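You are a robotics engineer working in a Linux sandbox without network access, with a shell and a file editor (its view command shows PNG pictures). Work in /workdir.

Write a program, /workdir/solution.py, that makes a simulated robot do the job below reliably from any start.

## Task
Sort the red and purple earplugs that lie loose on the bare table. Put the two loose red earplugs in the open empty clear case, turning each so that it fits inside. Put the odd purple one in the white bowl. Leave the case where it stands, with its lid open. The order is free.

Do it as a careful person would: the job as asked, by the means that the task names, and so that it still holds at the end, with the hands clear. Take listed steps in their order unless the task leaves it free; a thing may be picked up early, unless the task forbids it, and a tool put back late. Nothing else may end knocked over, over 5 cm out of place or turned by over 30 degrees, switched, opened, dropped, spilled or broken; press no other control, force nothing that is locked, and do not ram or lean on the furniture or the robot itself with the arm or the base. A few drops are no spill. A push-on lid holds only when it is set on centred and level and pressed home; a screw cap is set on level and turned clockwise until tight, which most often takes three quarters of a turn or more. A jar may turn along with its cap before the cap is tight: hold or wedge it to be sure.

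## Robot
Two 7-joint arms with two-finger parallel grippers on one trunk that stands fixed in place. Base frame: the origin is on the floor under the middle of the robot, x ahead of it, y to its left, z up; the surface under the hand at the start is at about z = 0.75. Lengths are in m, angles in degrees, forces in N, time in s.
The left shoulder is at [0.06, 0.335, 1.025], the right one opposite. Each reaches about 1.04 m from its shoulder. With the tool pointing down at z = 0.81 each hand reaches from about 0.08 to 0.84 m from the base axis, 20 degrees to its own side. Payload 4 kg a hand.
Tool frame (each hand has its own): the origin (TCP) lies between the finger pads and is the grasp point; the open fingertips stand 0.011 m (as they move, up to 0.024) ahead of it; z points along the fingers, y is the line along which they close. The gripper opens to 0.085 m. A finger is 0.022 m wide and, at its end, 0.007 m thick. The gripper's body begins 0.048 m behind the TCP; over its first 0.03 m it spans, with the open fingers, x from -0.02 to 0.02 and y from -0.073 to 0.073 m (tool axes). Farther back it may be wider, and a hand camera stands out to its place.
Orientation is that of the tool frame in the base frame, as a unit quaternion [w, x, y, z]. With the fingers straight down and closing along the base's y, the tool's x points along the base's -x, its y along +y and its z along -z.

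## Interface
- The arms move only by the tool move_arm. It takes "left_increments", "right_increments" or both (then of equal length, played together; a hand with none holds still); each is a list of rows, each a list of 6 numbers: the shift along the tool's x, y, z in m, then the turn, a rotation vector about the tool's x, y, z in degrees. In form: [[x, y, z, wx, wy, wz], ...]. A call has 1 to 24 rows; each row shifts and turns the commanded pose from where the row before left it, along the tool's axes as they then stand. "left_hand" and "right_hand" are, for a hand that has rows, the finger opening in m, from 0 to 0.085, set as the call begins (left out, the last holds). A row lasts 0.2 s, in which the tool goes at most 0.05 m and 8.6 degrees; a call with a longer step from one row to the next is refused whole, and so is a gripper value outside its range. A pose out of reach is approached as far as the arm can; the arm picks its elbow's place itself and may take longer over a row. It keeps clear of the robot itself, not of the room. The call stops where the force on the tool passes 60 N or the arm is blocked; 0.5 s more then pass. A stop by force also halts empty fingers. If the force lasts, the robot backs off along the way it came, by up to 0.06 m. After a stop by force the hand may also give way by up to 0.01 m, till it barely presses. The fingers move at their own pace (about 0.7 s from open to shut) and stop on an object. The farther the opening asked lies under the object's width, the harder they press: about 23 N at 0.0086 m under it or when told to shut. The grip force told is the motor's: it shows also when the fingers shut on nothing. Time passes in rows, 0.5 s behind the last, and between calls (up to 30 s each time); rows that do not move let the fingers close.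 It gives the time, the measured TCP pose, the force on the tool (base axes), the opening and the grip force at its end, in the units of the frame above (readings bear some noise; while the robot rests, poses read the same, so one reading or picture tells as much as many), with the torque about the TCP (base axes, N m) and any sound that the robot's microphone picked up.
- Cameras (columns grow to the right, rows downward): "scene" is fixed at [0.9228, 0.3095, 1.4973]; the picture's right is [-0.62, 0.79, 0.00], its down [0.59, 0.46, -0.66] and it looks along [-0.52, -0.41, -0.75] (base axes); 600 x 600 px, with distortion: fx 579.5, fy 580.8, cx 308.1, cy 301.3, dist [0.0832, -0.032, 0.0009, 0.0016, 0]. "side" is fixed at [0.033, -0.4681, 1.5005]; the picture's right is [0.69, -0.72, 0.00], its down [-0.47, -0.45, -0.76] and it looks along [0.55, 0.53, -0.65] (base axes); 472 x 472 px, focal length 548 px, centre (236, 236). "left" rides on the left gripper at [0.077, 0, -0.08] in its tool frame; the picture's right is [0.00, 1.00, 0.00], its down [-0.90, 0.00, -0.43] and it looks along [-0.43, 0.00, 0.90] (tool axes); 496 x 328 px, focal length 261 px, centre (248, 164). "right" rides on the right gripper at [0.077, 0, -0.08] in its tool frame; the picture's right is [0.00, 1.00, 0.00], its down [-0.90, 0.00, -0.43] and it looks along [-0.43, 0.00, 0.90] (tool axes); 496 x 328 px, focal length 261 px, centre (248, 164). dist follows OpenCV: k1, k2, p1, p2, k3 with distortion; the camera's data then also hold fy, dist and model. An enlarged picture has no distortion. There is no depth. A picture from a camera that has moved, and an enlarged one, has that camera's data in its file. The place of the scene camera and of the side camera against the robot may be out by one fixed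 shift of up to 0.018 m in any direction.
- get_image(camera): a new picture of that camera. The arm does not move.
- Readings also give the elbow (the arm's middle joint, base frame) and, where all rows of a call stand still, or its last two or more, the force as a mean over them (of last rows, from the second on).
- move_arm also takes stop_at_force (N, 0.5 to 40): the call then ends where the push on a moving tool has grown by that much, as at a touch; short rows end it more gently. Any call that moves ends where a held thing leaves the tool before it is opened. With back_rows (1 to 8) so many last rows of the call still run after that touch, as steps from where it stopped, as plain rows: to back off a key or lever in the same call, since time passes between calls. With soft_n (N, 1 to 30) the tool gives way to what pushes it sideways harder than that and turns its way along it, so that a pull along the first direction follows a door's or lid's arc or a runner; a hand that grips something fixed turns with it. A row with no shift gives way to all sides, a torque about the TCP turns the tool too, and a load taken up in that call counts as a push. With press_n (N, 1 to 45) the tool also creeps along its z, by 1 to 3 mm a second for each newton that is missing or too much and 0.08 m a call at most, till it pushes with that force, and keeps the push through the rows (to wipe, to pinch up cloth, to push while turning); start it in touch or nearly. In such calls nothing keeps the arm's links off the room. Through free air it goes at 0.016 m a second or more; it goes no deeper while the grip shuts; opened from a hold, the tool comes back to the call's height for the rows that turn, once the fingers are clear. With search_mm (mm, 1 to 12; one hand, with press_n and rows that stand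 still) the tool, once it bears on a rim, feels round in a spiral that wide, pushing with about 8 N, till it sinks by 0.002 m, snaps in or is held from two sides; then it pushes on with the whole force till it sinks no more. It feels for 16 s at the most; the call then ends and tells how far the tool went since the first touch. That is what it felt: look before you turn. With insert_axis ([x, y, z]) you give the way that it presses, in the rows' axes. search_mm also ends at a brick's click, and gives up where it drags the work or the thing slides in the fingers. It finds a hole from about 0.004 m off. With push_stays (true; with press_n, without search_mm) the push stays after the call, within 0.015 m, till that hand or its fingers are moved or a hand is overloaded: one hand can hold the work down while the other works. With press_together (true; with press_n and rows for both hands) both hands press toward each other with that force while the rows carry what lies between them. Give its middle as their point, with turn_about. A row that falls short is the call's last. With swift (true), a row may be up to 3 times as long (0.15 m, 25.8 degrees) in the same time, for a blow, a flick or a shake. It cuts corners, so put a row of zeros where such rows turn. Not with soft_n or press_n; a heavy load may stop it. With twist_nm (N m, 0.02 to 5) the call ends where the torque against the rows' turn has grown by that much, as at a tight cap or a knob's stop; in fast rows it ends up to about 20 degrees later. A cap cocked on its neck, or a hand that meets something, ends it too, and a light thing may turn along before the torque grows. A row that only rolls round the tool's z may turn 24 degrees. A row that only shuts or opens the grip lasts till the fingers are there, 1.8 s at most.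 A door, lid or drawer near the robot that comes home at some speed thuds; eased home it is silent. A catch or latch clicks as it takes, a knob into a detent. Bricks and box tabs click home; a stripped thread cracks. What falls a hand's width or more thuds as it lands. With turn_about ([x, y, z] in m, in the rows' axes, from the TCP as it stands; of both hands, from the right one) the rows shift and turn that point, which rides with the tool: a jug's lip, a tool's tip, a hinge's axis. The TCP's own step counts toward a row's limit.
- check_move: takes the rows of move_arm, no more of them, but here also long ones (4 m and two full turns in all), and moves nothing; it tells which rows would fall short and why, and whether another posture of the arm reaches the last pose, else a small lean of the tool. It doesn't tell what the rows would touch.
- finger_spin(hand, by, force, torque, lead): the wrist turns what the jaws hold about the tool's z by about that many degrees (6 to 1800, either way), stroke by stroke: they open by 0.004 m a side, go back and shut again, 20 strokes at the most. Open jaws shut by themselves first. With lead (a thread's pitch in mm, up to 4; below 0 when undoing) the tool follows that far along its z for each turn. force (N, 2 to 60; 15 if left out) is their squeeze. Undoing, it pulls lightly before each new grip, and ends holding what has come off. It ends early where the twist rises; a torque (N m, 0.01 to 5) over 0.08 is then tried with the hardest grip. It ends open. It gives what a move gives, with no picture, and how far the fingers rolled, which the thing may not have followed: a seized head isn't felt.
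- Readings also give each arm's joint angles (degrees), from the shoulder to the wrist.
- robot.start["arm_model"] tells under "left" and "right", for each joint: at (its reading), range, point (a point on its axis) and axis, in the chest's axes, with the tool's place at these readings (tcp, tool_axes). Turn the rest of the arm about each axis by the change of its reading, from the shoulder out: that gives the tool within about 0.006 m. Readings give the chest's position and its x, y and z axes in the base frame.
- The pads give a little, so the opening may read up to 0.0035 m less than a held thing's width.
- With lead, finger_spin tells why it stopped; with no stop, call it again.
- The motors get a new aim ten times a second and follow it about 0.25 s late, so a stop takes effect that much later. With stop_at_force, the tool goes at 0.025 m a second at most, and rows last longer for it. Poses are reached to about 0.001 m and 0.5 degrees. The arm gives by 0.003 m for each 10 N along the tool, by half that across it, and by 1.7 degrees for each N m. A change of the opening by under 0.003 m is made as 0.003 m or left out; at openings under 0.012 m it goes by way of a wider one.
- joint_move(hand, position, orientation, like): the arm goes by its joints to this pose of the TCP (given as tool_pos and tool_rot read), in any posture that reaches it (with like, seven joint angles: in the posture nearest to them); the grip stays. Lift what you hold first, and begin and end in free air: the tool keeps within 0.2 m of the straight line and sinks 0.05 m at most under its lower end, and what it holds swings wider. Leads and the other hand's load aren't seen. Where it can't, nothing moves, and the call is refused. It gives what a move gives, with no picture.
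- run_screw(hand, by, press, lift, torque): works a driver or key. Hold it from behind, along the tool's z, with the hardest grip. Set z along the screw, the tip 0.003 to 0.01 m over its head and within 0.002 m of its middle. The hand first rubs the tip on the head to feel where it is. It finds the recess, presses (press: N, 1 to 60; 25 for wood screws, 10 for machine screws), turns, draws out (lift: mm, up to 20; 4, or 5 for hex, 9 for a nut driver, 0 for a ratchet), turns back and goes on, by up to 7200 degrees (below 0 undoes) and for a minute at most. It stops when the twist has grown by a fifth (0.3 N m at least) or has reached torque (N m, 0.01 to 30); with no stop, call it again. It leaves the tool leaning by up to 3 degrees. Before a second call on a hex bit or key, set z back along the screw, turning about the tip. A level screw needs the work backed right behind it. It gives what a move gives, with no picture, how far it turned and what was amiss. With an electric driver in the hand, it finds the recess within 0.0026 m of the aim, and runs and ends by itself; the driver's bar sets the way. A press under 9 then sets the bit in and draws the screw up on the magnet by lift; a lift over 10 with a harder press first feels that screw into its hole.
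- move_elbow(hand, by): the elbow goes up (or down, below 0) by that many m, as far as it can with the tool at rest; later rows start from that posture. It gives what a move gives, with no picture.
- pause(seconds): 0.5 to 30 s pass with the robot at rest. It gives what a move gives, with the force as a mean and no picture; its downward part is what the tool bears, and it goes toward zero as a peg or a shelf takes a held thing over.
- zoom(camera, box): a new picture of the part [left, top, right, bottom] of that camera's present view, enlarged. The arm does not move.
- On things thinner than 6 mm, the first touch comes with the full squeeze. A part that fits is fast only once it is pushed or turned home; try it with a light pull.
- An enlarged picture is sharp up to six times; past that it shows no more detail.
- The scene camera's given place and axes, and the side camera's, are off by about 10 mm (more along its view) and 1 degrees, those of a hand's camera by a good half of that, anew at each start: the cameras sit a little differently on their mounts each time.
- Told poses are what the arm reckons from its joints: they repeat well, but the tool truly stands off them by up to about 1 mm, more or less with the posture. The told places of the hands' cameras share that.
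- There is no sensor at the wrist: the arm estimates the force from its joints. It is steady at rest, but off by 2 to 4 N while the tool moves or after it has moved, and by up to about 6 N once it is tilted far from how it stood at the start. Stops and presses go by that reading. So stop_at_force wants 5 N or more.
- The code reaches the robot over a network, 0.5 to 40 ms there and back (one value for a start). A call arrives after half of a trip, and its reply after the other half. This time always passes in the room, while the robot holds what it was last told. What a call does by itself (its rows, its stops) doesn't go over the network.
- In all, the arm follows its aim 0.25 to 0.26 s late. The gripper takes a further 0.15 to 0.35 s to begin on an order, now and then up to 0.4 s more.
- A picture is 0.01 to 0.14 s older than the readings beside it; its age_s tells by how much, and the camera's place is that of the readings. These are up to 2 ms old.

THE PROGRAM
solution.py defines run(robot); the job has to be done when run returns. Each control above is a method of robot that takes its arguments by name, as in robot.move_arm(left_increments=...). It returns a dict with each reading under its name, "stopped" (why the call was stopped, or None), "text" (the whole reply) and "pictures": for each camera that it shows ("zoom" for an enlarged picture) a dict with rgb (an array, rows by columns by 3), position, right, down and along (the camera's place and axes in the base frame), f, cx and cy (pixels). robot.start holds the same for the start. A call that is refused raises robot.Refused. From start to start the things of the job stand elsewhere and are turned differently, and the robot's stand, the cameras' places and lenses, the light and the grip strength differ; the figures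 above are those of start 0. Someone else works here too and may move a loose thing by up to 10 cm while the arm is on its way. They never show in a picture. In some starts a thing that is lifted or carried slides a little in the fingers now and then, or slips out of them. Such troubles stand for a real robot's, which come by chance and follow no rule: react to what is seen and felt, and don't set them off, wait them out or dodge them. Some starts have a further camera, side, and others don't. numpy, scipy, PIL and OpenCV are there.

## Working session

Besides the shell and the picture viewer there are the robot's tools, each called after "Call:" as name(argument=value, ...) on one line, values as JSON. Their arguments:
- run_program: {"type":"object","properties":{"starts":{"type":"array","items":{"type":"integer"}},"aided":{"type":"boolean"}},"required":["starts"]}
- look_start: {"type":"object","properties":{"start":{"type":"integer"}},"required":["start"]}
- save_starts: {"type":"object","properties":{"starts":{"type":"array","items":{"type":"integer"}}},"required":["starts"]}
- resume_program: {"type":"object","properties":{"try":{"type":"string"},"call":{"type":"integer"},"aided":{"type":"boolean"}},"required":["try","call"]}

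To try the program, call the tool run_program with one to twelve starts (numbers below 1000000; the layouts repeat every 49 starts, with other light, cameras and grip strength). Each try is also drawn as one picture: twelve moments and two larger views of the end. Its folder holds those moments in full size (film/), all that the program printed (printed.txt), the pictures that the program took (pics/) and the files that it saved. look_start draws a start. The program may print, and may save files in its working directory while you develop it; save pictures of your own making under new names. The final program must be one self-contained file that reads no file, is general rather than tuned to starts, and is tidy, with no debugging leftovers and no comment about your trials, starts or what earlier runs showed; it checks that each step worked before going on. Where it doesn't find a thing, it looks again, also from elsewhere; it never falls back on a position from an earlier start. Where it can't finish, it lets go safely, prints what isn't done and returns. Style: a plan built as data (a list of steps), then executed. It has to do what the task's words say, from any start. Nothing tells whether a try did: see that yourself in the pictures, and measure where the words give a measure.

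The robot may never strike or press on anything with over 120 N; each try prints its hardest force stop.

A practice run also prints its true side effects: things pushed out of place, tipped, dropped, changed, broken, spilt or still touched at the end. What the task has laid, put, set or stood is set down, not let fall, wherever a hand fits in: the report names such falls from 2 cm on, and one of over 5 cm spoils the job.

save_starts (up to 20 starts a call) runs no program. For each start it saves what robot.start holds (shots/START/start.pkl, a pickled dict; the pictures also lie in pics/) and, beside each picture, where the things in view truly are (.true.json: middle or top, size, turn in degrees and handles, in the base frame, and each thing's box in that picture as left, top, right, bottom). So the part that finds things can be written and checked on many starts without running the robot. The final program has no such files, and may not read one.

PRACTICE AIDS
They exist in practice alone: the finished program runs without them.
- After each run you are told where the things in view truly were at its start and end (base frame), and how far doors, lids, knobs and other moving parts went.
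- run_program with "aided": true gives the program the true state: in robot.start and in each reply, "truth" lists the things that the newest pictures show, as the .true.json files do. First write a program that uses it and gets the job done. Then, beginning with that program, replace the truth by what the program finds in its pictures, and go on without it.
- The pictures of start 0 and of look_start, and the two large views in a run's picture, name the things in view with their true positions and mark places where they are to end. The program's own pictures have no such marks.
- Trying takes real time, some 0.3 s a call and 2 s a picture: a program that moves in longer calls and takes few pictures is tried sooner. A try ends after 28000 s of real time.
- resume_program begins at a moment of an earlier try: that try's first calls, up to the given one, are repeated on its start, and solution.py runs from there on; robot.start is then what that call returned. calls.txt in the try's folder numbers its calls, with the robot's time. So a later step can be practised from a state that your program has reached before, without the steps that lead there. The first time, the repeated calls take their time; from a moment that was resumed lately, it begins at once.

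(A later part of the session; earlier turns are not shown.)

```bash
cd /workdir && cat dev/p2_hand.py
```

```text
# ---------------------------------------------------------------- moving

TIP_AHEAD = 0.0243  # of the TCP, at small openings
FINGER_WIDTH = 0.022
FINGER_THICKNESS = 0.007
WRIST_BEHIND = 0.334  # the fingertips
ARM_SPAN = 0.722  # from shoulder to wrist, with the elbow still a little bent
TOUCH_FORCE = 8.0
TRAVEL_HEIGHT = TABLE + 0.06
PARK = np.array([0.36, 0.48, 1.0])  # of the left hand; the right one is opposite
PARK_EXIT = np.array([0.45, 0.28, 0.95])
PARK_POSTURE = [-20, 10, 0, 105, 0, 65, 20]
CALIBRATION_LOOKS = ((0, (0.03, 0.0, 0.16)), (0, (0.0, 0.08, 0.08)), (75, (0.05, 0.05, 0.07)), (75, (0.0, 0.0, 0.06)),
                     (0, (0.0, 0.0, 0.06)), (-75, (0.0, 0.0, 0.06)), (-75, (0.05, -0.05, 0.07)))  # (yaw, offset)


class Setback(Exception):
    """A step did not work out as it should."""


@dataclass
class Pose:
    """The point between the fingertips, the hand camera's bearing, and the fingers' lean from straight down."""
    tip: np.ndarray
    yaw: float = 0.0
    lean: np.ndarray = field(default_factory=lambda: np.zeros(2))

    @classmethod
    def from_reading(cls, position, quaternion):
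        axes = Rotation.from_quat(np.roll(quaternion, -1)).as_matrix()
        fingers = axes[:, 2]
        way, lean = bearing(fingers), 90.0 + elevation(fingers)
        return cls(position + TIP_AHEAD * fingers, wrap(way + bearing(axes[:, 0] @ turn(way, lean))),
                   lean * heading(way))

    @classmethod
    def tilted(cls, yaw, pitch, roll):
        """At the origin, leaning by pitch about the line along which the fingers close and by roll across it."""
        return cls(np.zeros(3), wrap(yaw), pitch * heading(yaw) + roll * heading(yaw + 90))

    @cached_property
    def axes(self):
        way = bearing(self.lean)
        return turn(way, np.hypot(*self.lean)) @ turn(self.yaw - way) * [1.0, -1.0, -1.0]

    @property
    def tcp(self):
        return self.tip - TIP_AHEAD * self.axes[:, 2]

    def world(self, local):
        return self.tip + np.asarray(local) @ self.axes.T

    def local(self, points):
        return (np.asarray(points) - self.tip) @ self.axes

    def shifted(self, shift):
        return Pose(self.tip + shift, self.yaw, self.lean)

    def under(self, z):
        """How far the lower corner of the fingertips lies under this height."""
        return max(0.0, z - self.tip[2] + FINGER_WIDTH / 2 * np.hypot(*self.axes[:2, 2]))

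    def raised_to(self, z):
        return self.shifted([0.0, 0.0, self.under(z)])

    def backed_up_to(self, z):
        return self.shifted(self.axes[:, 2] * self.under(z) / self.axes[2, 2])


def rows_between(start, end, step):
    """Rows for move_arm that lead straight from one pose to another."""
    a, b = (np.array([*pose.tip, pose.yaw, *pose.lean]) for pose in (start, end))
    count = int(np.ceil(max(np.linalg.norm((b - a)[:3]) / step, np.linalg.norm((b - a)[3:]) / 6.0, 1.0)))
    poses = [Pose(values[:3], values[3], values[4:]) for values in np.linspace(a, b, count + 1)]
    return [[*(p.axes.T @ (q.tcp - p.tcp)).tolist(),
             *Rotation.from_matrix(p.axes.T @ q.axes).as_rotvec(degrees=True).tolist()]
            for p, q in zip(poses, poses[1:])]


class Hand:
    """One arm with its gripper and its camera."""

    REST = [[0.0] * 6] * 2

    def __init__(self, robot, name):
        self.robot, self.name = robot, name
        self.mirror = np.array([1.0, 1.0 if name == "left" else -1.0, 1.0])
        self.reading = robot.start
        self.shoulder = robot.start["chest position"] + self.mirror * [0.06, 0.333, 0.0]
        self.lens = View(robot.start["pictures"][name])
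        self.mount = self.pose.local(self.lens.position), self.lens.axes @ self.pose.axes
        self.calibrated = False
        self.parked = False

    @property
    def pose(self):
        return Pose.from_reading(self.reading[f"{self.name}_tool_pos"], self.reading[f"{self.name}_tool_rot"])

    @property
    def opening(self):
        return self.reading[f"{self.name}_gripper_width"]

    def call(self, control, **arguments):
        try:
            reply = getattr(self.robot, control)(**arguments)
        except self.robot.Refused as refusal:
            raise Setback(f"{control} was refused: {refusal}") from None
        self.reading = {**self.reading, **reply}
        return reply

    def reaches(self, pose):
        return np.linalg.norm(pose.world([0.0, 0.0, -WRIST_BEHIND]) - self.shoulder) < ARM_SPAN

    def leaning(self, point, pose_for):
        """The first of pose_for(lean) that is in reach, as the fingers lean ever farther out toward the point."""
        poses = (pose_for(lean * heading(bearing(point - self.shoulder))) for lean in range(50))
        pose = next(filter(self.reaches, poses), None)
        if pose is None:
            raise Setback(f"the {self.name} hand cannot reach {point.round(2)}")
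        return pose

    def aimed_at(self, point, offset, yaw=0.0, height=TRAVEL_HEIGHT):
        """The most upright pose that has the point at this offset from the fingertips."""
        def pose_for(lean):
            pose = Pose(point, yaw, lean)
            return pose.shifted(-pose.axes @ offset).backed_up_to(height)
        return self.leaning(point, pose_for)

    def above(self, pose, height):
        return self.leaning(pose.tip, lambda lean: Pose(pose.tip, pose.yaw, pose.lean + lean).raised_to(height))

    def play(self, rows, **options):
        """Run the rows; False if they were stopped."""
        return not any(self.call("move_arm", **{f"{self.name}_increments": rows[first:first + 24]},
                                 **options)["stopped"] for first in range(0, len(rows), 24))

    def move(self, *poses, step=0.04, tolerance=0.004):
        """Go through these poses and settle on the last one."""
        self.parked = False
        for _ in range(3):
            legs = zip((self.pose, *poses), poses)
            if not self.play([row for leg in legs for row in rows_between(*leg, step)] + self.REST):
                raise Setback(f"the {self.name} hand was stopped: {self.reading['stopped']}")
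            poses = poses[-1:]
            miss = np.linalg.norm(self.pose.tip - poses[0].tip)
            if miss < tolerance:
                return
        if miss > tolerance + 0.002:
            raise Setback(f"the {self.name} hand fell {1000 * miss:.0f} mm short")

    def travel(self, goal, height=TRAVEL_HEIGHT, **options):
        """Go up to the height, across, and down to the goal."""
        way = [self.above(pose, height) for pose in (self.pose, goal) if pose.under(height) > 0.002]
        if self.parked:
            way.insert(0, Pose(self.mirror * PARK_EXIT))
        self.move(*way, goal, **options)

    def descend(self, goal):
        """Go down gently, no farther than the first touch; returns how far the goal still is."""
        remaining = self.pose.tip - goal.tip
        near = goal.shifted(remaining * min(1.0, 0.006 / np.linalg.norm(remaining)))
        for pose, step in ((near, 0.004), (goal, 0.002)):
            if not self.play(rows_between(self.pose, pose, step) + self.REST, stop_at_force=TOUCH_FORCE):
                break
        return float(np.linalg.norm(self.pose.tip - goal.tip))

    def set_opening(self, opening):
        self.play(self.REST, **{f"{self.name}_hand": opening})

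    def go_to_park(self):
        self.call("joint_move", hand=self.name, position=(self.mirror * PARK).tolist(),
                  orientation=[0.0, 1.0, 0.0, 0.0], like=PARK_POSTURE)
        self.parked = True

    def withdraw(self):
        if not self.parked:
            self.travel(Pose(self.mirror * PARK_EXIT), tolerance=0.02)
            self.go_to_park()

    def mounted(self, view, pose=None, mount=None):
        pose, (place, axes) = pose or self.pose, mount or self.mount
        return view.placed(pose.world(place), axes @ pose.axes.T)

    def look(self):
        return self.mounted(View(self.call("get_image", camera=self.name)["pictures"][self.name]))

    def zoom(self, point, radius):
        """An enlarged picture of what lies within the radius round the point."""
        lens = self.mounted(self.lens)
        whole = np.array(lens.rgb.shape[1::-1])
        size = whole * np.clip(2 * radius / abs(lens.pixel_size(point)) / whole[1], 0.2, 1.0)
        corner = np.clip(lens.project(point) - size / 2, 0, whole - size)
        box = [int(edge) for edge in (*corner, *(corner + size))]
        return self.mounted(View(self.call("zoom", camera=self.name, box=box)["pictures"]["zoom"]))

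    def calibrate(self, plug):
        """Find out how the camera really sits, from where one plug shows as the hand moves round it."""
        shots = []
        for yaw, offset in CALIBRATION_LOOKS:
            self.travel(self.aimed_at(plug.centre, offset, yaw))
            view = self.zoom(plug.centre, 0.045)
            found = [(gap(seen.centre, plug.centre), pixels.mean(axis=0))
                     for seen, pixels in find_plugs(view, plug.colour) if seen.doubt < 2]
            if not found:
                raise Setback(f"the {plug.colour} earplug is no longer where it was")
            shots.append((view, self.pose, min(found, key=lambda pair: pair[0])[1]))

        def mount_for(values):
            place, axes = self.mount
            return place + values[:3] / 1000, Rotation.from_rotvec(values[3:6], degrees=True).as_matrix() @ axes

        def misses(values):
            centre, mount = at_height(plug.centre[:2] + values[6:] / 1000, PLUG_LEVEL), mount_for(values)
            views = [(self.mounted(view, pose, mount), pixel) for view, pose, pixel in shots]
            return np.array([(view.project(centre) - pixel) * view.pixel_size(centre) * 1000 for view, pixel in views])

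        stiffness = np.array([0.02] * 3 + [0.2] * 3 + [0.0] * 2)
        fit = optimize.least_squares(lambda values: np.append(misses(values), stiffness * values), np.zeros(8),
                                     loss="soft_l1", f_scale=0.3)
        debug("calibration", self.name, fit.x, np.linalg.norm(misses(fit.x), axis=1))
        if np.sort(np.linalg.norm(misses(fit.x), axis=1))[-2] > 0.9:
            raise Setback(f"the pictures of the {plug.colour} earplug do not agree")
        self.mount, self.calibrated = mount_for(fit.x), True
```

```bash
cd /workdir && cat dev/p3_job.py
```

```text
# ---------------------------------------------------------------- planning grips and releases

MAX_YAW = 105.0
ACROSS = (0.022, 0.007)  # (opening before the grip, opening asked in it)
ENDWISE = (0.036, 0.018)
RELEASE_PLAY = 0.008
CLEARANCE = 0.0017
SLOT_OFFSET = 0.0075


def finger_points(narrow, wide):
    """Points on the fingers' ends as they go from one opening to another, in tool axes from the fingertips."""
    across = np.linspace(narrow / 2, wide / 2 + FINGER_THICKNESS, 5)
    return np.array(list(product(np.linspace(-FINGER_WIDTH / 2, FINGER_WIDTH / 2, 9), [*across, *-across],
                                 (0.0, -0.012))))


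def gripper_points(opening):
    """Points on the outside of the whole gripper and its camera, in tool axes from the fingertips."""
    half = opening / 2
    levels = ((0.011, half + 0.007, 0.005), (0.011, half + 0.014, 0.019), (0.013, half + 0.014, 0.035),
              (0.018, half + 0.03, 0.046), (0.02, 0.063, 0.085), (0.06, 0.025, 0.09))  # (x, y, way back)
    body = [[i * x, j * y, -back] for x, y, back in levels for i, j in product((-1, 0, 1), repeat=2) if i or j]
    return np.array(body + [[0.095, y, -0.095] for y in (-0.025, 0.025)])


@dataclass
class Ground:
    """What lies under the fingers: a floor, perhaps with the case and other plugs on it."""
    floor: float
    case: Case = None
    plugs: tuple = ()

    def height(self, points):
        things = [thing for thing in (self.case, *self.plugs) if thing is not None]
        return np.max([np.full(len(points), self.floor)] + [thing.top(points, 0.0012) for thing in things], axis=0)

    def lowest(self, pose, local):
        """The pose moved up or down till these points of the tool just clear the ground."""
        points = pose.world(local)
        return pose.shifted([0.0, 0.0, (self.height(points) + CLEARANCE - points[:, 2]).max()])


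@dataclass
class Grip:
    pose: Pose
    opening: float
    squeeze: float
    held: Plug  # in tool axes from the fingertips, once the fingers have squared it up
    square: bool  # whether the plug will lie neatly between the pads
    cost: float


def seen_free(views, points):
    """Whether some picture shows bare table right behind each point."""
    return np.any([view.sample(view.wood, points) > 0.5 for view in views], axis=0)


def grip_choices():
    """(cost, jaws, yaw from the plug's axis, pitch, roll) of the ways to take a plug, the plainest first."""
    choices = [((skew / 10) ** 2 + abs(pitch) / 10 + (roll / 4) ** 2 + extra, jaws, skew + side, pitch, roll)
               for jaws, sides, extra in ((ACROSS, (0, 180), 0), (ENDWISE, (90, 270), 12))
               for side, skew, pitch, roll in product(sides, range(-21, 22, 7), range(-42, 43, 3), range(-9, 10, 3))]
    return sorted(choices)


def plan_grip(hand, plug, ground, views):
    """The best grip on the plug for this hand, or None."""
    best = None
    for base_cost, (opening, squeeze), twist, pitch, roll in grip_choices():
        if best and best.cost <= base_cost:
            break
        aim = Pose.tilted(plug.yaw + twist, pitch, roll).shifted(plug.centre)
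        if abs(aim.yaw) > MAX_YAW or not hand.reaches(aim):
            continue
        across = (opening, squeeze) == ACROSS
        skew = abs(wrap(twist + (0 if across else 90), 180))
        opening += 0.0003 * skew
        fingers = finger_points(squeeze, opening)
        for slide in (0.0, -0.004, 0.004, -0.008, 0.008):
            pose = ground.lowest(aim.shifted(at_height(slide * heading(aim.yaw), 0.0)), fingers)
            x, _, z = pose.local(plug.spine() if across else plug.centre[None]).T
            hold = np.mean(np.clip(-z / 0.0035, 0.0, 1.0) * np.clip((FINGER_WIDTH / 2 - np.abs(x)) / 0.002, 0.0, 1.0))
            body = pose.world(gripper_points(opening))
            risk = np.clip((BOWL_RIM + 0.004 - body[:, 2]) / 0.02, 0.0, 1.0) * ~seen_free(views, body)
            cost = base_cost + abs(aim.yaw) / 90 + 5 * (1 - hold) + 100 * abs(slide) + 0.3 * risk.sum()
            if hold > 0.15 and hand.reaches(pose) and (best is None or cost < best.cost):
                axis = plug.axis @ pose.axes * ([1, 0, 1] if across else [0, 1, 0])
                held = Plug(plug.colour, pose.local(plug.centre) * [1, 0, 1], bearing(axis), elevation(axis))
                best = Grip(pose, opening, squeeze, held, across and skew < 15, cost)
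    return best


def plan_release(hand, grip, places, ground, max_tilt):
    """The best pose that has the held plug just over one of the (point, yaw, cost) places, or None."""
    held, choices = grip.held, []
    for (point, yaw, extra), side, pitch, roll in product(places, (0, 180), range(-39, 40, 3), range(-21, 22, 3)):
        if abs(wrap(yaw + side + held.yaw)) < MAX_YAW:
            pose = Pose.tilted(yaw + side + held.yaw, pitch, roll)
            axis = pose.axes @ held.axis
            if abs(elevation(axis)) <= max_tilt:
                cost = extra + abs(pitch) / 15 + abs(roll) / 8 + abs(elevation(axis)) / 6 + abs(pose.yaw) / 180
                choices.append((cost, point, pose.yaw + wrap(yaw - bearing(axis), 180), pitch, roll))
    fingers = finger_points(grip.squeeze, grip.squeeze + RELEASE_PLAY + 0.002)
    for _, point, *angles in sorted(choices, key=lambda choice: choice[0]):
        pose = Pose.tilted(*angles)
        pose = ground.lowest(pose.shifted(point - pose.axes @ held.centre), fingers)
        pose = pose.shifted([0.0, 0.0, max(0.0, ground.floor + CLEARANCE - pose.world(held.points())[:, 2].min())])
        if hand.reaches(pose):
            return pose
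    return None


def free_slots(case, packed):
    """(point, yaw, cost) of the places in the case where the next plug fits best."""
    if not packed:
        return [(case.centre + at_height(side * SLOT_OFFSET * heading(case.yaw + twist + 90), 0.0),
                 case.yaw + twist, twist / 90) for twist in (0, 90) for side in (-1, 1)]
    outline = np.array([[x, y, 0.0] for x in (-0.0116, 0.0116) for y in (-PLUG_RADIUS, PLUG_RADIUS)])
    neighbour = packed[0].spine()[:, :2]
    slots = []
    for twist, along, aside in product(range(-20, 21, 4), np.arange(-3, 4) / 1000, np.arange(-20, 21) / 2000):
        yaw = packed[0].yaw + twist
        point = case.centre + turn(yaw) @ [along, aside, 0.0]
        spine = point[:2] + np.linspace(-0.009, 0.009, 7)[:, None] * heading(yaw)
        between = np.linalg.norm(spine[:, None] - neighbour, axis=2).min() - 2 * PLUG_RADIUS
        to_wall = case.room(point + outline @ turn(yaw).T).min()
        slots.append((min(between, to_wall) + 0.1 * (between + to_wall) - 0.02 * abs(along), point, yaw))
    _, point, yaw = max(slots, key=lambda slot: slot[0])
    debug("slot", 1000 * _, 1000 * case.local(point), wrap(yaw - case.yaw, 180))
    return [(point, yaw, 0.0)]


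# ---------------------------------------------------------------- the job

ATTEMPTS = 8
OVERVIEW = (0.04, 0.0, 0.19)  # where a thing lies from the fingertips, for a wide look
CLOSE_LOOKS = ((-45, (0.015, 0.0, 0.06)), (45, (0.015, 0.0, 0.06)))  # (yaw, offset)
SWEEP = ((0.52, 0.0), (0.74, 0.0), (0.74, 0.28), (0.52, 0.28), (0.52, -0.25), (0.74, -0.25),
         (0.88, -0.12), (0.88, 0.15), (0.40, 0.15), (0.40, -0.15), (0.62, 0.45))
CARRY_HEIGHT = TABLE + 0.047
HANDOVER = np.array([0.54, 0.0])  # in easy reach of both hands
CASE_SURE = 0.07
BOWL_SURE = 0.3


@dataclass
class Step:
    goal: str
    colour: str
    home: str
    count: int  # of plugs in this colour that lie in the home after the step


PLAN = [
    Step("the purple earplug in the white bowl", "purple", "bowl", 1),
    Step("the first red earplug in the case", "red", "case", 1),
    Step("the second red earplug in the case", "red", "case", 2),
]


def plugs_near(views, colour, point, radius, level):
    """The one or two plugs near the point, located in space from several pictures."""
    sightings, sizes = [], []
    for view in views:
        found = [pair for pair in find_plugs(view, colour, point[2]) if gap(pair[0].centre, point) < radius]
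        if not found:
            return []
        sightings.append((view, np.vstack([pixels for _, pixels in found])))
        sizes.append(sum(plug.size for plug, _ in found))
    view, pixels = sightings[int(np.argmax(sizes))]
    splits = [[pixels]]
    if max(sizes) > 1.55:
        sides = [(pixels - pixels.mean(axis=0)) @ heading(angle) > 0 for angle in (0, 45, 90, 135)]
        splits = [[pixels[side], pixels[~side]] for side in sides]
    fits = [fit_plugs(sightings, [rough_plug(view, part, colour, point[2]) for part in split], lying=False)
            for split in splits]
    plugs, misfit = min(fits, key=lambda fit: fit[1])
    debug("plugs", colour, np.round(sizes, 2), "misfit", round(misfit, 2), plugs)
    if misfit > 0.9:
        raise Setback(f"the {colour} earplug does not show clearly")
    if all(abs(plug.centre[2] - level) < 0.0025 and abs(plug.pitch) < 12 for plug in plugs):
        plugs, _ = fit_plugs(sightings, [replace(plug, centre=at_height(plug.centre, level), pitch=0.0)
                                         for plug in plugs])
    return plugs


class Job:
    """What is known of the table, and the deeds that the steps are made of."""

    def __init__(self, robot):
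        self.robot = robot
        self.hands = [Hand(robot, "left"), Hand(robot, "right")]
        self.overviews = []
        self.leads = {"red": [], "purple": [], "case": [], "bowl": []}  # where to look first
        self.case = self.bowl = None
        self.at_home = {"case": [], "bowl": []}  # plugs last seen lying in their home
        self.carrier = self.grip = None

    # -- finding things

    def take(self, hand):
        for other in self.hands:
            if other is not hand:
                other.withdraw()
        return hand

    def handiest(self, point):
        return self.take(min(self.hands, key=lambda hand: gap(hand.shoulder, point) + 0.12 * hand.parked))

    def overview(self, hand, point):
        hand.travel(hand.aimed_at(at_height(point, TABLE), OVERVIEW), tolerance=0.01)
        self.overviews.append(hand.look())
        return self.overviews[-1]

    def is_sorted(self, plug):
        if plug.colour == "purple":
            return self.bowl is not None and gap(plug.centre, self.bowl) < BOWL_RADIUS
        return any(gap(plug.centre, packed.centre) < 0.02 for packed in self.at_home["case"])

    def loose_plugs(self, view, colour):
        return [plug for plug, _ in find_plugs(view, colour) if plug.doubt < 2 and not self.is_sorted(plug)]

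    def survey(self, kinds):
        """Note where the fixed cameras show these kinds of things."""
        for hand in self.hands:
            hand.withdraw()
        views = [View(self.robot.get_image(camera=camera)["pictures"][camera])
                 for camera in ("scene", "side") if camera in self.robot.start["pictures"]]
        for kind in kinds:
            self.leads[kind] = []
            for view in views:
                if kind == "case":
                    places = [case.centre for case in find_cases(view, *WORK_AREA)[:6]]
                elif kind == "bowl":
                    places = [find_bowl(view, *WORK_AREA)[0]]
                else:
                    places = [plug.centre for plug in sorted(self.loose_plugs(view, kind), key=lambda p: p.doubt)]
                for place in places:
                    if all(gap(place, lead) > 0.05 for lead in self.leads[kind]):
                        self.leads[kind].append(place)
        debug("leads", self.leads)

    def places_to_look(self, kind):
        """Where the thing was last seen, then where the fixed cameras see it, then all over the table."""
        yield from list(self.leads[kind])
        self.survey([kind])
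        yield from list(self.leads[kind])
        yield from (at_height(place, TABLE) for place in SWEEP)

    def remember(self, kind, place):
        self.leads[kind] = [place] + [lead for lead in self.leads[kind] if gap(lead, place) > 0.03]

    def find_plug(self, colour):
        for lead in self.places_to_look(colour):
            plugs = self.loose_plugs(self.overview(self.handiest(lead), lead), colour)
            self.leads[colour] = [other for other in self.leads[colour] if other is not lead]
            if plugs:
                plugs.sort(key=lambda plug: plug.doubt + 5 * gap(plug.centre, lead), reverse=True)
                for plug in plugs:
                    self.remember(colour, plug.centre)
                return plugs[-1]
        raise Setback(f"no loose {colour} earplug is to be seen")

    def close_looks(self, hand, point, radius):
        views = []
        for yaw, offset in CLOSE_LOOKS:
            hand.travel(hand.aimed_at(point, offset, yaw))
            views.append(hand.zoom(point, radius))
        return views

    def inspect_bowl(self, hand):
        """Locate the bowl and see whether the purple plug lies in it."""
        for lead in self.places_to_look("bowl"):
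            view = self.overview(self.take(hand), lead)
            centre, score = find_bowl(view, lead[:2] - 0.15, lead[:2] + 0.15)
            debug("bowl", centre, score)
            if score > BOWL_SURE:
                self.bowl = centre
                self.remember("bowl", centre)
                self.at_home["bowl"] = [plug for plug, _ in find_plugs(view, "purple", BOWL_FLOOR + PLUG_RADIUS)
                                        if gap(plug.centre, centre) < BOWL_RADIUS - 0.015 and plug.doubt < 2]
                return
        raise Setback("the white bowl is not to be seen")

    def case_near(self, hand, point):
        """The case, if two close pictures show it at the point; the red plugs in or on it are noted too."""
        views = self.close_looks(hand, at_height(point, CASE_RIM), 0.05)
        guesses = [case for view in views for case in find_cases(view, point[:2] - 0.02, point[:2] + 0.02, 3)]
        if not guesses:
            return None
        pairs = [[fit_case(view, guess, 1.0) for view in views] for guess in guesses]
        guess = max(pairs, key=lambda pair: pair[0].score + pair[1].score)[0]
        a, b = (fit_case(view, guess) for view in views)
        debug("case", a, b, sorted({round(p[0].score + p[1].score, 2) for p in pairs})[-4:])
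        if min(a.score, b.score) < CASE_SURE or gap(a.centre, b.centre) > 0.003:
            return None
        case = Case((a.centre + b.centre) / 2, (a.yaw + b.yaw) / 2, min(a.score, b.score))
        level = CASE_FLOOR + PLUG_RADIUS
        plugs = plugs_near(views, "red", at_height(case.centre, level), 0.024, level)
        self.at_home["case"] = [plug for plug in plugs if case.holds(plug)]
        self.astray = [plug for plug in plugs if not case.holds(plug)]
        return case

    def inspect_case(self, hand):
        """Locate the case and see which red plugs lie in it."""
        found = self.case and self.case_near(self.take(hand), self.case.centre)
        places = self.places_to_look("case")
        while not found:
            lead = next(places, None)
            if lead is None:
                raise Setback("the open case is not to be seen")
            view = self.overview(self.take(hand), lead)
            guesses = find_cases(view, lead[:2] - 0.15, lead[:2] + 0.15)
            debug("case guesses", guesses[:5])
            if guesses and guesses[0].score > CASE_SURE / 4:
                found = self.case_near(hand, guesses[0].centre)
        self.case = found
        self.remember("case", found.centre)

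    def inspect(self, hand, home):
        {"bowl": self.inspect_bowl, "case": self.inspect_case}[home](hand)

    # -- handling a plug

    def release_for(self, hand, grip, home):
        """The pose in which to let the held plug go in its home, or None if it cannot go there as it is held."""
        if home == "bowl":
            bowl = self.leads["bowl"][0]
            return plan_release(hand, grip, [(bowl, -200 * bowl[1] - grip.held.yaw, 0.0)], Ground(BOWL_FLOOR + 0.002), 90)
        case, packed = self.case or Case(self.leads["case"][0], 0.0), self.at_home["case"]
        if grip.square:
            return plan_release(hand, grip, free_slots(case, packed), Ground(CASE_FLOOR, case, packed), 16)
        return None

    def best_hand(self, plug, home):
        """The hand that grips the plug best and, if one can, also takes it home without setting it down."""
        def trouble(hand):
            grip = plan_grip(hand, plug, Ground(TABLE), self.overviews[-1:])
            if grip is None:
                return 100 + gap(hand.shoulder, plug.centre)
            release = self.leads[home] and self.release_for(hand, grip, home)
            return (grip.cost + (np.linalg.norm(release.lean) / 6 if release else 8)
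                    + 1.5 * (not hand.calibrated) + 0.5 * hand.parked)
        return self.take(min(self.hands, key=trouble))

    def pick(self, hand, rough):
        """Measure the plug, grip it and lift it."""
        hand.set_opening(ACROSS[0])
        seen = self.loose_plugs(self.overview(hand, rough.centre), rough.colour)
        rough = min(seen, key=lambda plug: gap(plug.centre, rough.centre), default=rough)
        plugs = plugs_near(self.close_looks(hand, rough.centre, 0.04), rough.colour, rough.centre, 0.025, PLUG_LEVEL)
        if not plugs:
            raise Setback(f"the {rough.colour} earplug is no longer where it was")
        plug, *others = sorted(plugs, key=lambda plug: gap(plug.centre, rough.centre))
        self.remember(plug.colour, plug.centre)
        ground = Ground(max(TABLE, plug.points()[:, 2].min()), self.case, (*others, *self.at_home["case"]))
        grip = plan_grip(hand, plug, ground, self.overviews[-1:])
        debug("grip", grip, "plug", plug)
        if grip is None:
            raise Setback(f"the {hand.name} hand finds no grip on the {plug.colour} earplug")
        hand.set_opening(grip.opening)
        hand.travel(grip.pose.backed_up_to(CARRY_HEIGHT))
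        view = hand.zoom(plug.centre, 0.03)
        patches = [pixels for seen, pixels in find_plugs(view, plug.colour, plug.centre[2])
                   if gap(seen.centre, plug.centre) < 0.02]
        now = patches and fit_plugs([(view, np.vstack(patches))], [plug, *others])[0][0]
        if not now or gap(now.centre, plug.centre) > 0.004 or abs(wrap(now.yaw - plug.yaw, 180)) > 12:
            raise Setback(f"the {plug.colour} earplug has moved")
        debug("last look", 1000 * (now.centre - plug.centre))
        if hand.descend(grip.pose.shifted(now.centre - plug.centre)) > 0.004:
            raise Setback(f"the fingers met something beside the {plug.colour} earplug")
        debug("at grip", 1000 * (hand.pose.tip - grip.pose.tip), hand.reading["stopped"])
        self.carrier, self.grip = hand, grip
        hand.set_opening(grip.squeeze)
        debug("shut", hand.opening, hand.reading[hand.name + "_grip_force"])
        self.check_grip()
        hand.move(hand.above(hand.pose, CARRY_HEIGHT), step=0.015)
        self.check_grip()

    def check_grip(self):
        if self.carrier.opening < self.grip.squeeze + 0.0006:
            raise Setback(f"the {self.grip.held.colour} earplug is not in the fingers")

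    def carry(self, goal):
        """Take the held plug to the goal, low over the table unless the bowl is in the way."""
        hand = self.carrier
        way = np.linspace(hand.pose.tip, goal.tip, 30)
        in_the_way = any(gap(point, bowl) < BOWL_RADIUS + 0.04 for point in way for bowl in self.leads["bowl"][:1])
        hand.travel(goal, BOWL_RIM + 0.009 if in_the_way else CARRY_HEIGHT, step=0.025)
        self.check_grip()

    def release(self, pose):
        """Lower the held plug to the pose, let it go and lift the hand."""
        hand, grip = self.carrier, self.grip
        if hand.descend(pose) > 0.006:
            raise Setback(f"the {grip.held.colour} earplug could not be lowered all the way")
        debug("release", pose, 1000 * (hand.pose.tip - pose.tip), hand.opening, hand.reading["stopped"])
        self.remember(grip.held.colour, hand.pose.world(grip.held.centre))
        hand.set_opening(hand.opening + RELEASE_PLAY)
        self.carrier = self.grip = None
        hand.move(hand.above(hand.pose, TRAVEL_HEIGHT), step=0.012)

    def set_down(self, near):
        """Lay the held plug on a free part of the table, close to this place."""
        spots = table_grid((0.44, -0.25), (0.70, 0.25), 0.01, TABLE).reshape(-1, 3)
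        surroundings = spots[:, None] + at_height(np.vstack([circle(r, 16) for r in (0.01, 0.025, 0.04, 0.055)]), 0.0)
        cost = 3 * (1 - seen_free(self.overviews[-8:], surroundings).mean(axis=1))
        cost += np.linalg.norm(spots[:, :2] - near[:2], axis=1)
        for kind, distance in (("case", 0.1), ("bowl", 0.12)):
            cost += sum(np.linalg.norm(spots[:, :2] - lead[:2], axis=1) < distance for lead in self.leads[kind][:1])
        spot = spots[cost.argmin()]
        places = [(spot, yaw - self.grip.held.yaw, 0.0) for yaw in (-30, 0, 30)]
        pose = plan_release(self.carrier, self.grip, places, Ground(TABLE), 90)
        if pose is None:
            raise Setback("there is no place in reach to lay the earplug down")
        self.carry(pose.raised_to(CARRY_HEIGHT))
        self.release(pose)

    def put_in_bowl(self):
        hand, grip = self.carrier, self.grip
        self.carry(self.release_for(hand, grip, "bowl").raised_to(BOWL_RIM + 0.009))
        view = hand.look()
        centre, score = find_bowl(view, self.bowl[:2] - 0.05, self.bowl[:2] + 0.05)
        debug("bowl again", 1000 * (centre - self.bowl), score)
        self.release(self.release_for(hand, grip, "bowl"))

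    def put_in_case(self):
        hand, grip = self.carrier, self.grip
        pose = self.release_for(hand, grip, "case")
        self.carry(pose.backed_up_to(CARRY_HEIGHT).shifted(-0.02 * pose.axes[:, 0] * [1, 1, 0]))
        case = fit_case(hand.zoom(self.case.centre, 0.05), self.case)
        debug("case again", 1000 * (case.centre - self.case.centre), case.yaw - self.case.yaw, case.score)
        if case.score < CASE_SURE or gap(case.centre, self.case.centre) > 0.003:
            raise Setback("the case has moved")
        pose = pose.shifted(case.centre - self.case.centre)
        hand.move(pose.shifted([0.0, 0.0, 0.014]), step=0.015)
        keep("held", hand.zoom(hand.pose.tip, 0.025), hand.pose, grip.held)
        self.check_grip()
        self.release(pose)

    def let_go(self):
        """Free the hand after a setback."""
        hand, grip = self.carrier, self.grip
        if hand is None:
            return
        hand.play(hand.REST)
        if hand.opening < grip.squeeze + 0.0006:
            self.remember(grip.held.colour, at_height(hand.pose.tip, PLUG_LEVEL))
            self.carrier = self.grip = None
            return
        self.set_down(hand.pose.tip)

    # -- carrying out the plan

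    def is_done(self, step):
        return len(self.at_home[step.home]) >= step.count

    def attempt(self, step):
        plug = self.find_plug(step.colour)
        hand = self.best_hand(plug, step.home)
        if not hand.calibrated:
            hand.calibrate(plug)
        if getattr(self, step.home) is None:
            self.inspect(hand, step.home)
        self.pick(self.take(hand), plug)
        if self.release_for(hand, self.grip, step.home) is None:
            self.set_down(HANDOVER)
            return
        {"bowl": self.put_in_bowl, "case": self.put_in_case}[step.home]()
        self.inspect(hand, step.home)

    def carry_out(self, step):
        for _ in range(ATTEMPTS):
            if self.is_done(step):
                return
            try:
                self.attempt(step)
            except Setback as setback:
                print(f"{step.goal}: {setback}")
                self.let_go()


def run(robot):
    job = Job(robot)
    for hand in job.hands:
        hand.go_to_park()
        hand.set_opening(ACROSS[0])
    job.survey(job.leads)
    for step in PLAN:
        job.carry_out(step)
    for hand in job.hands:
        hand.withdraw()
    for step in PLAN:
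        print(f"{'done' if job.is_done(step) else 'NOT DONE'}: {step.goal}")
```

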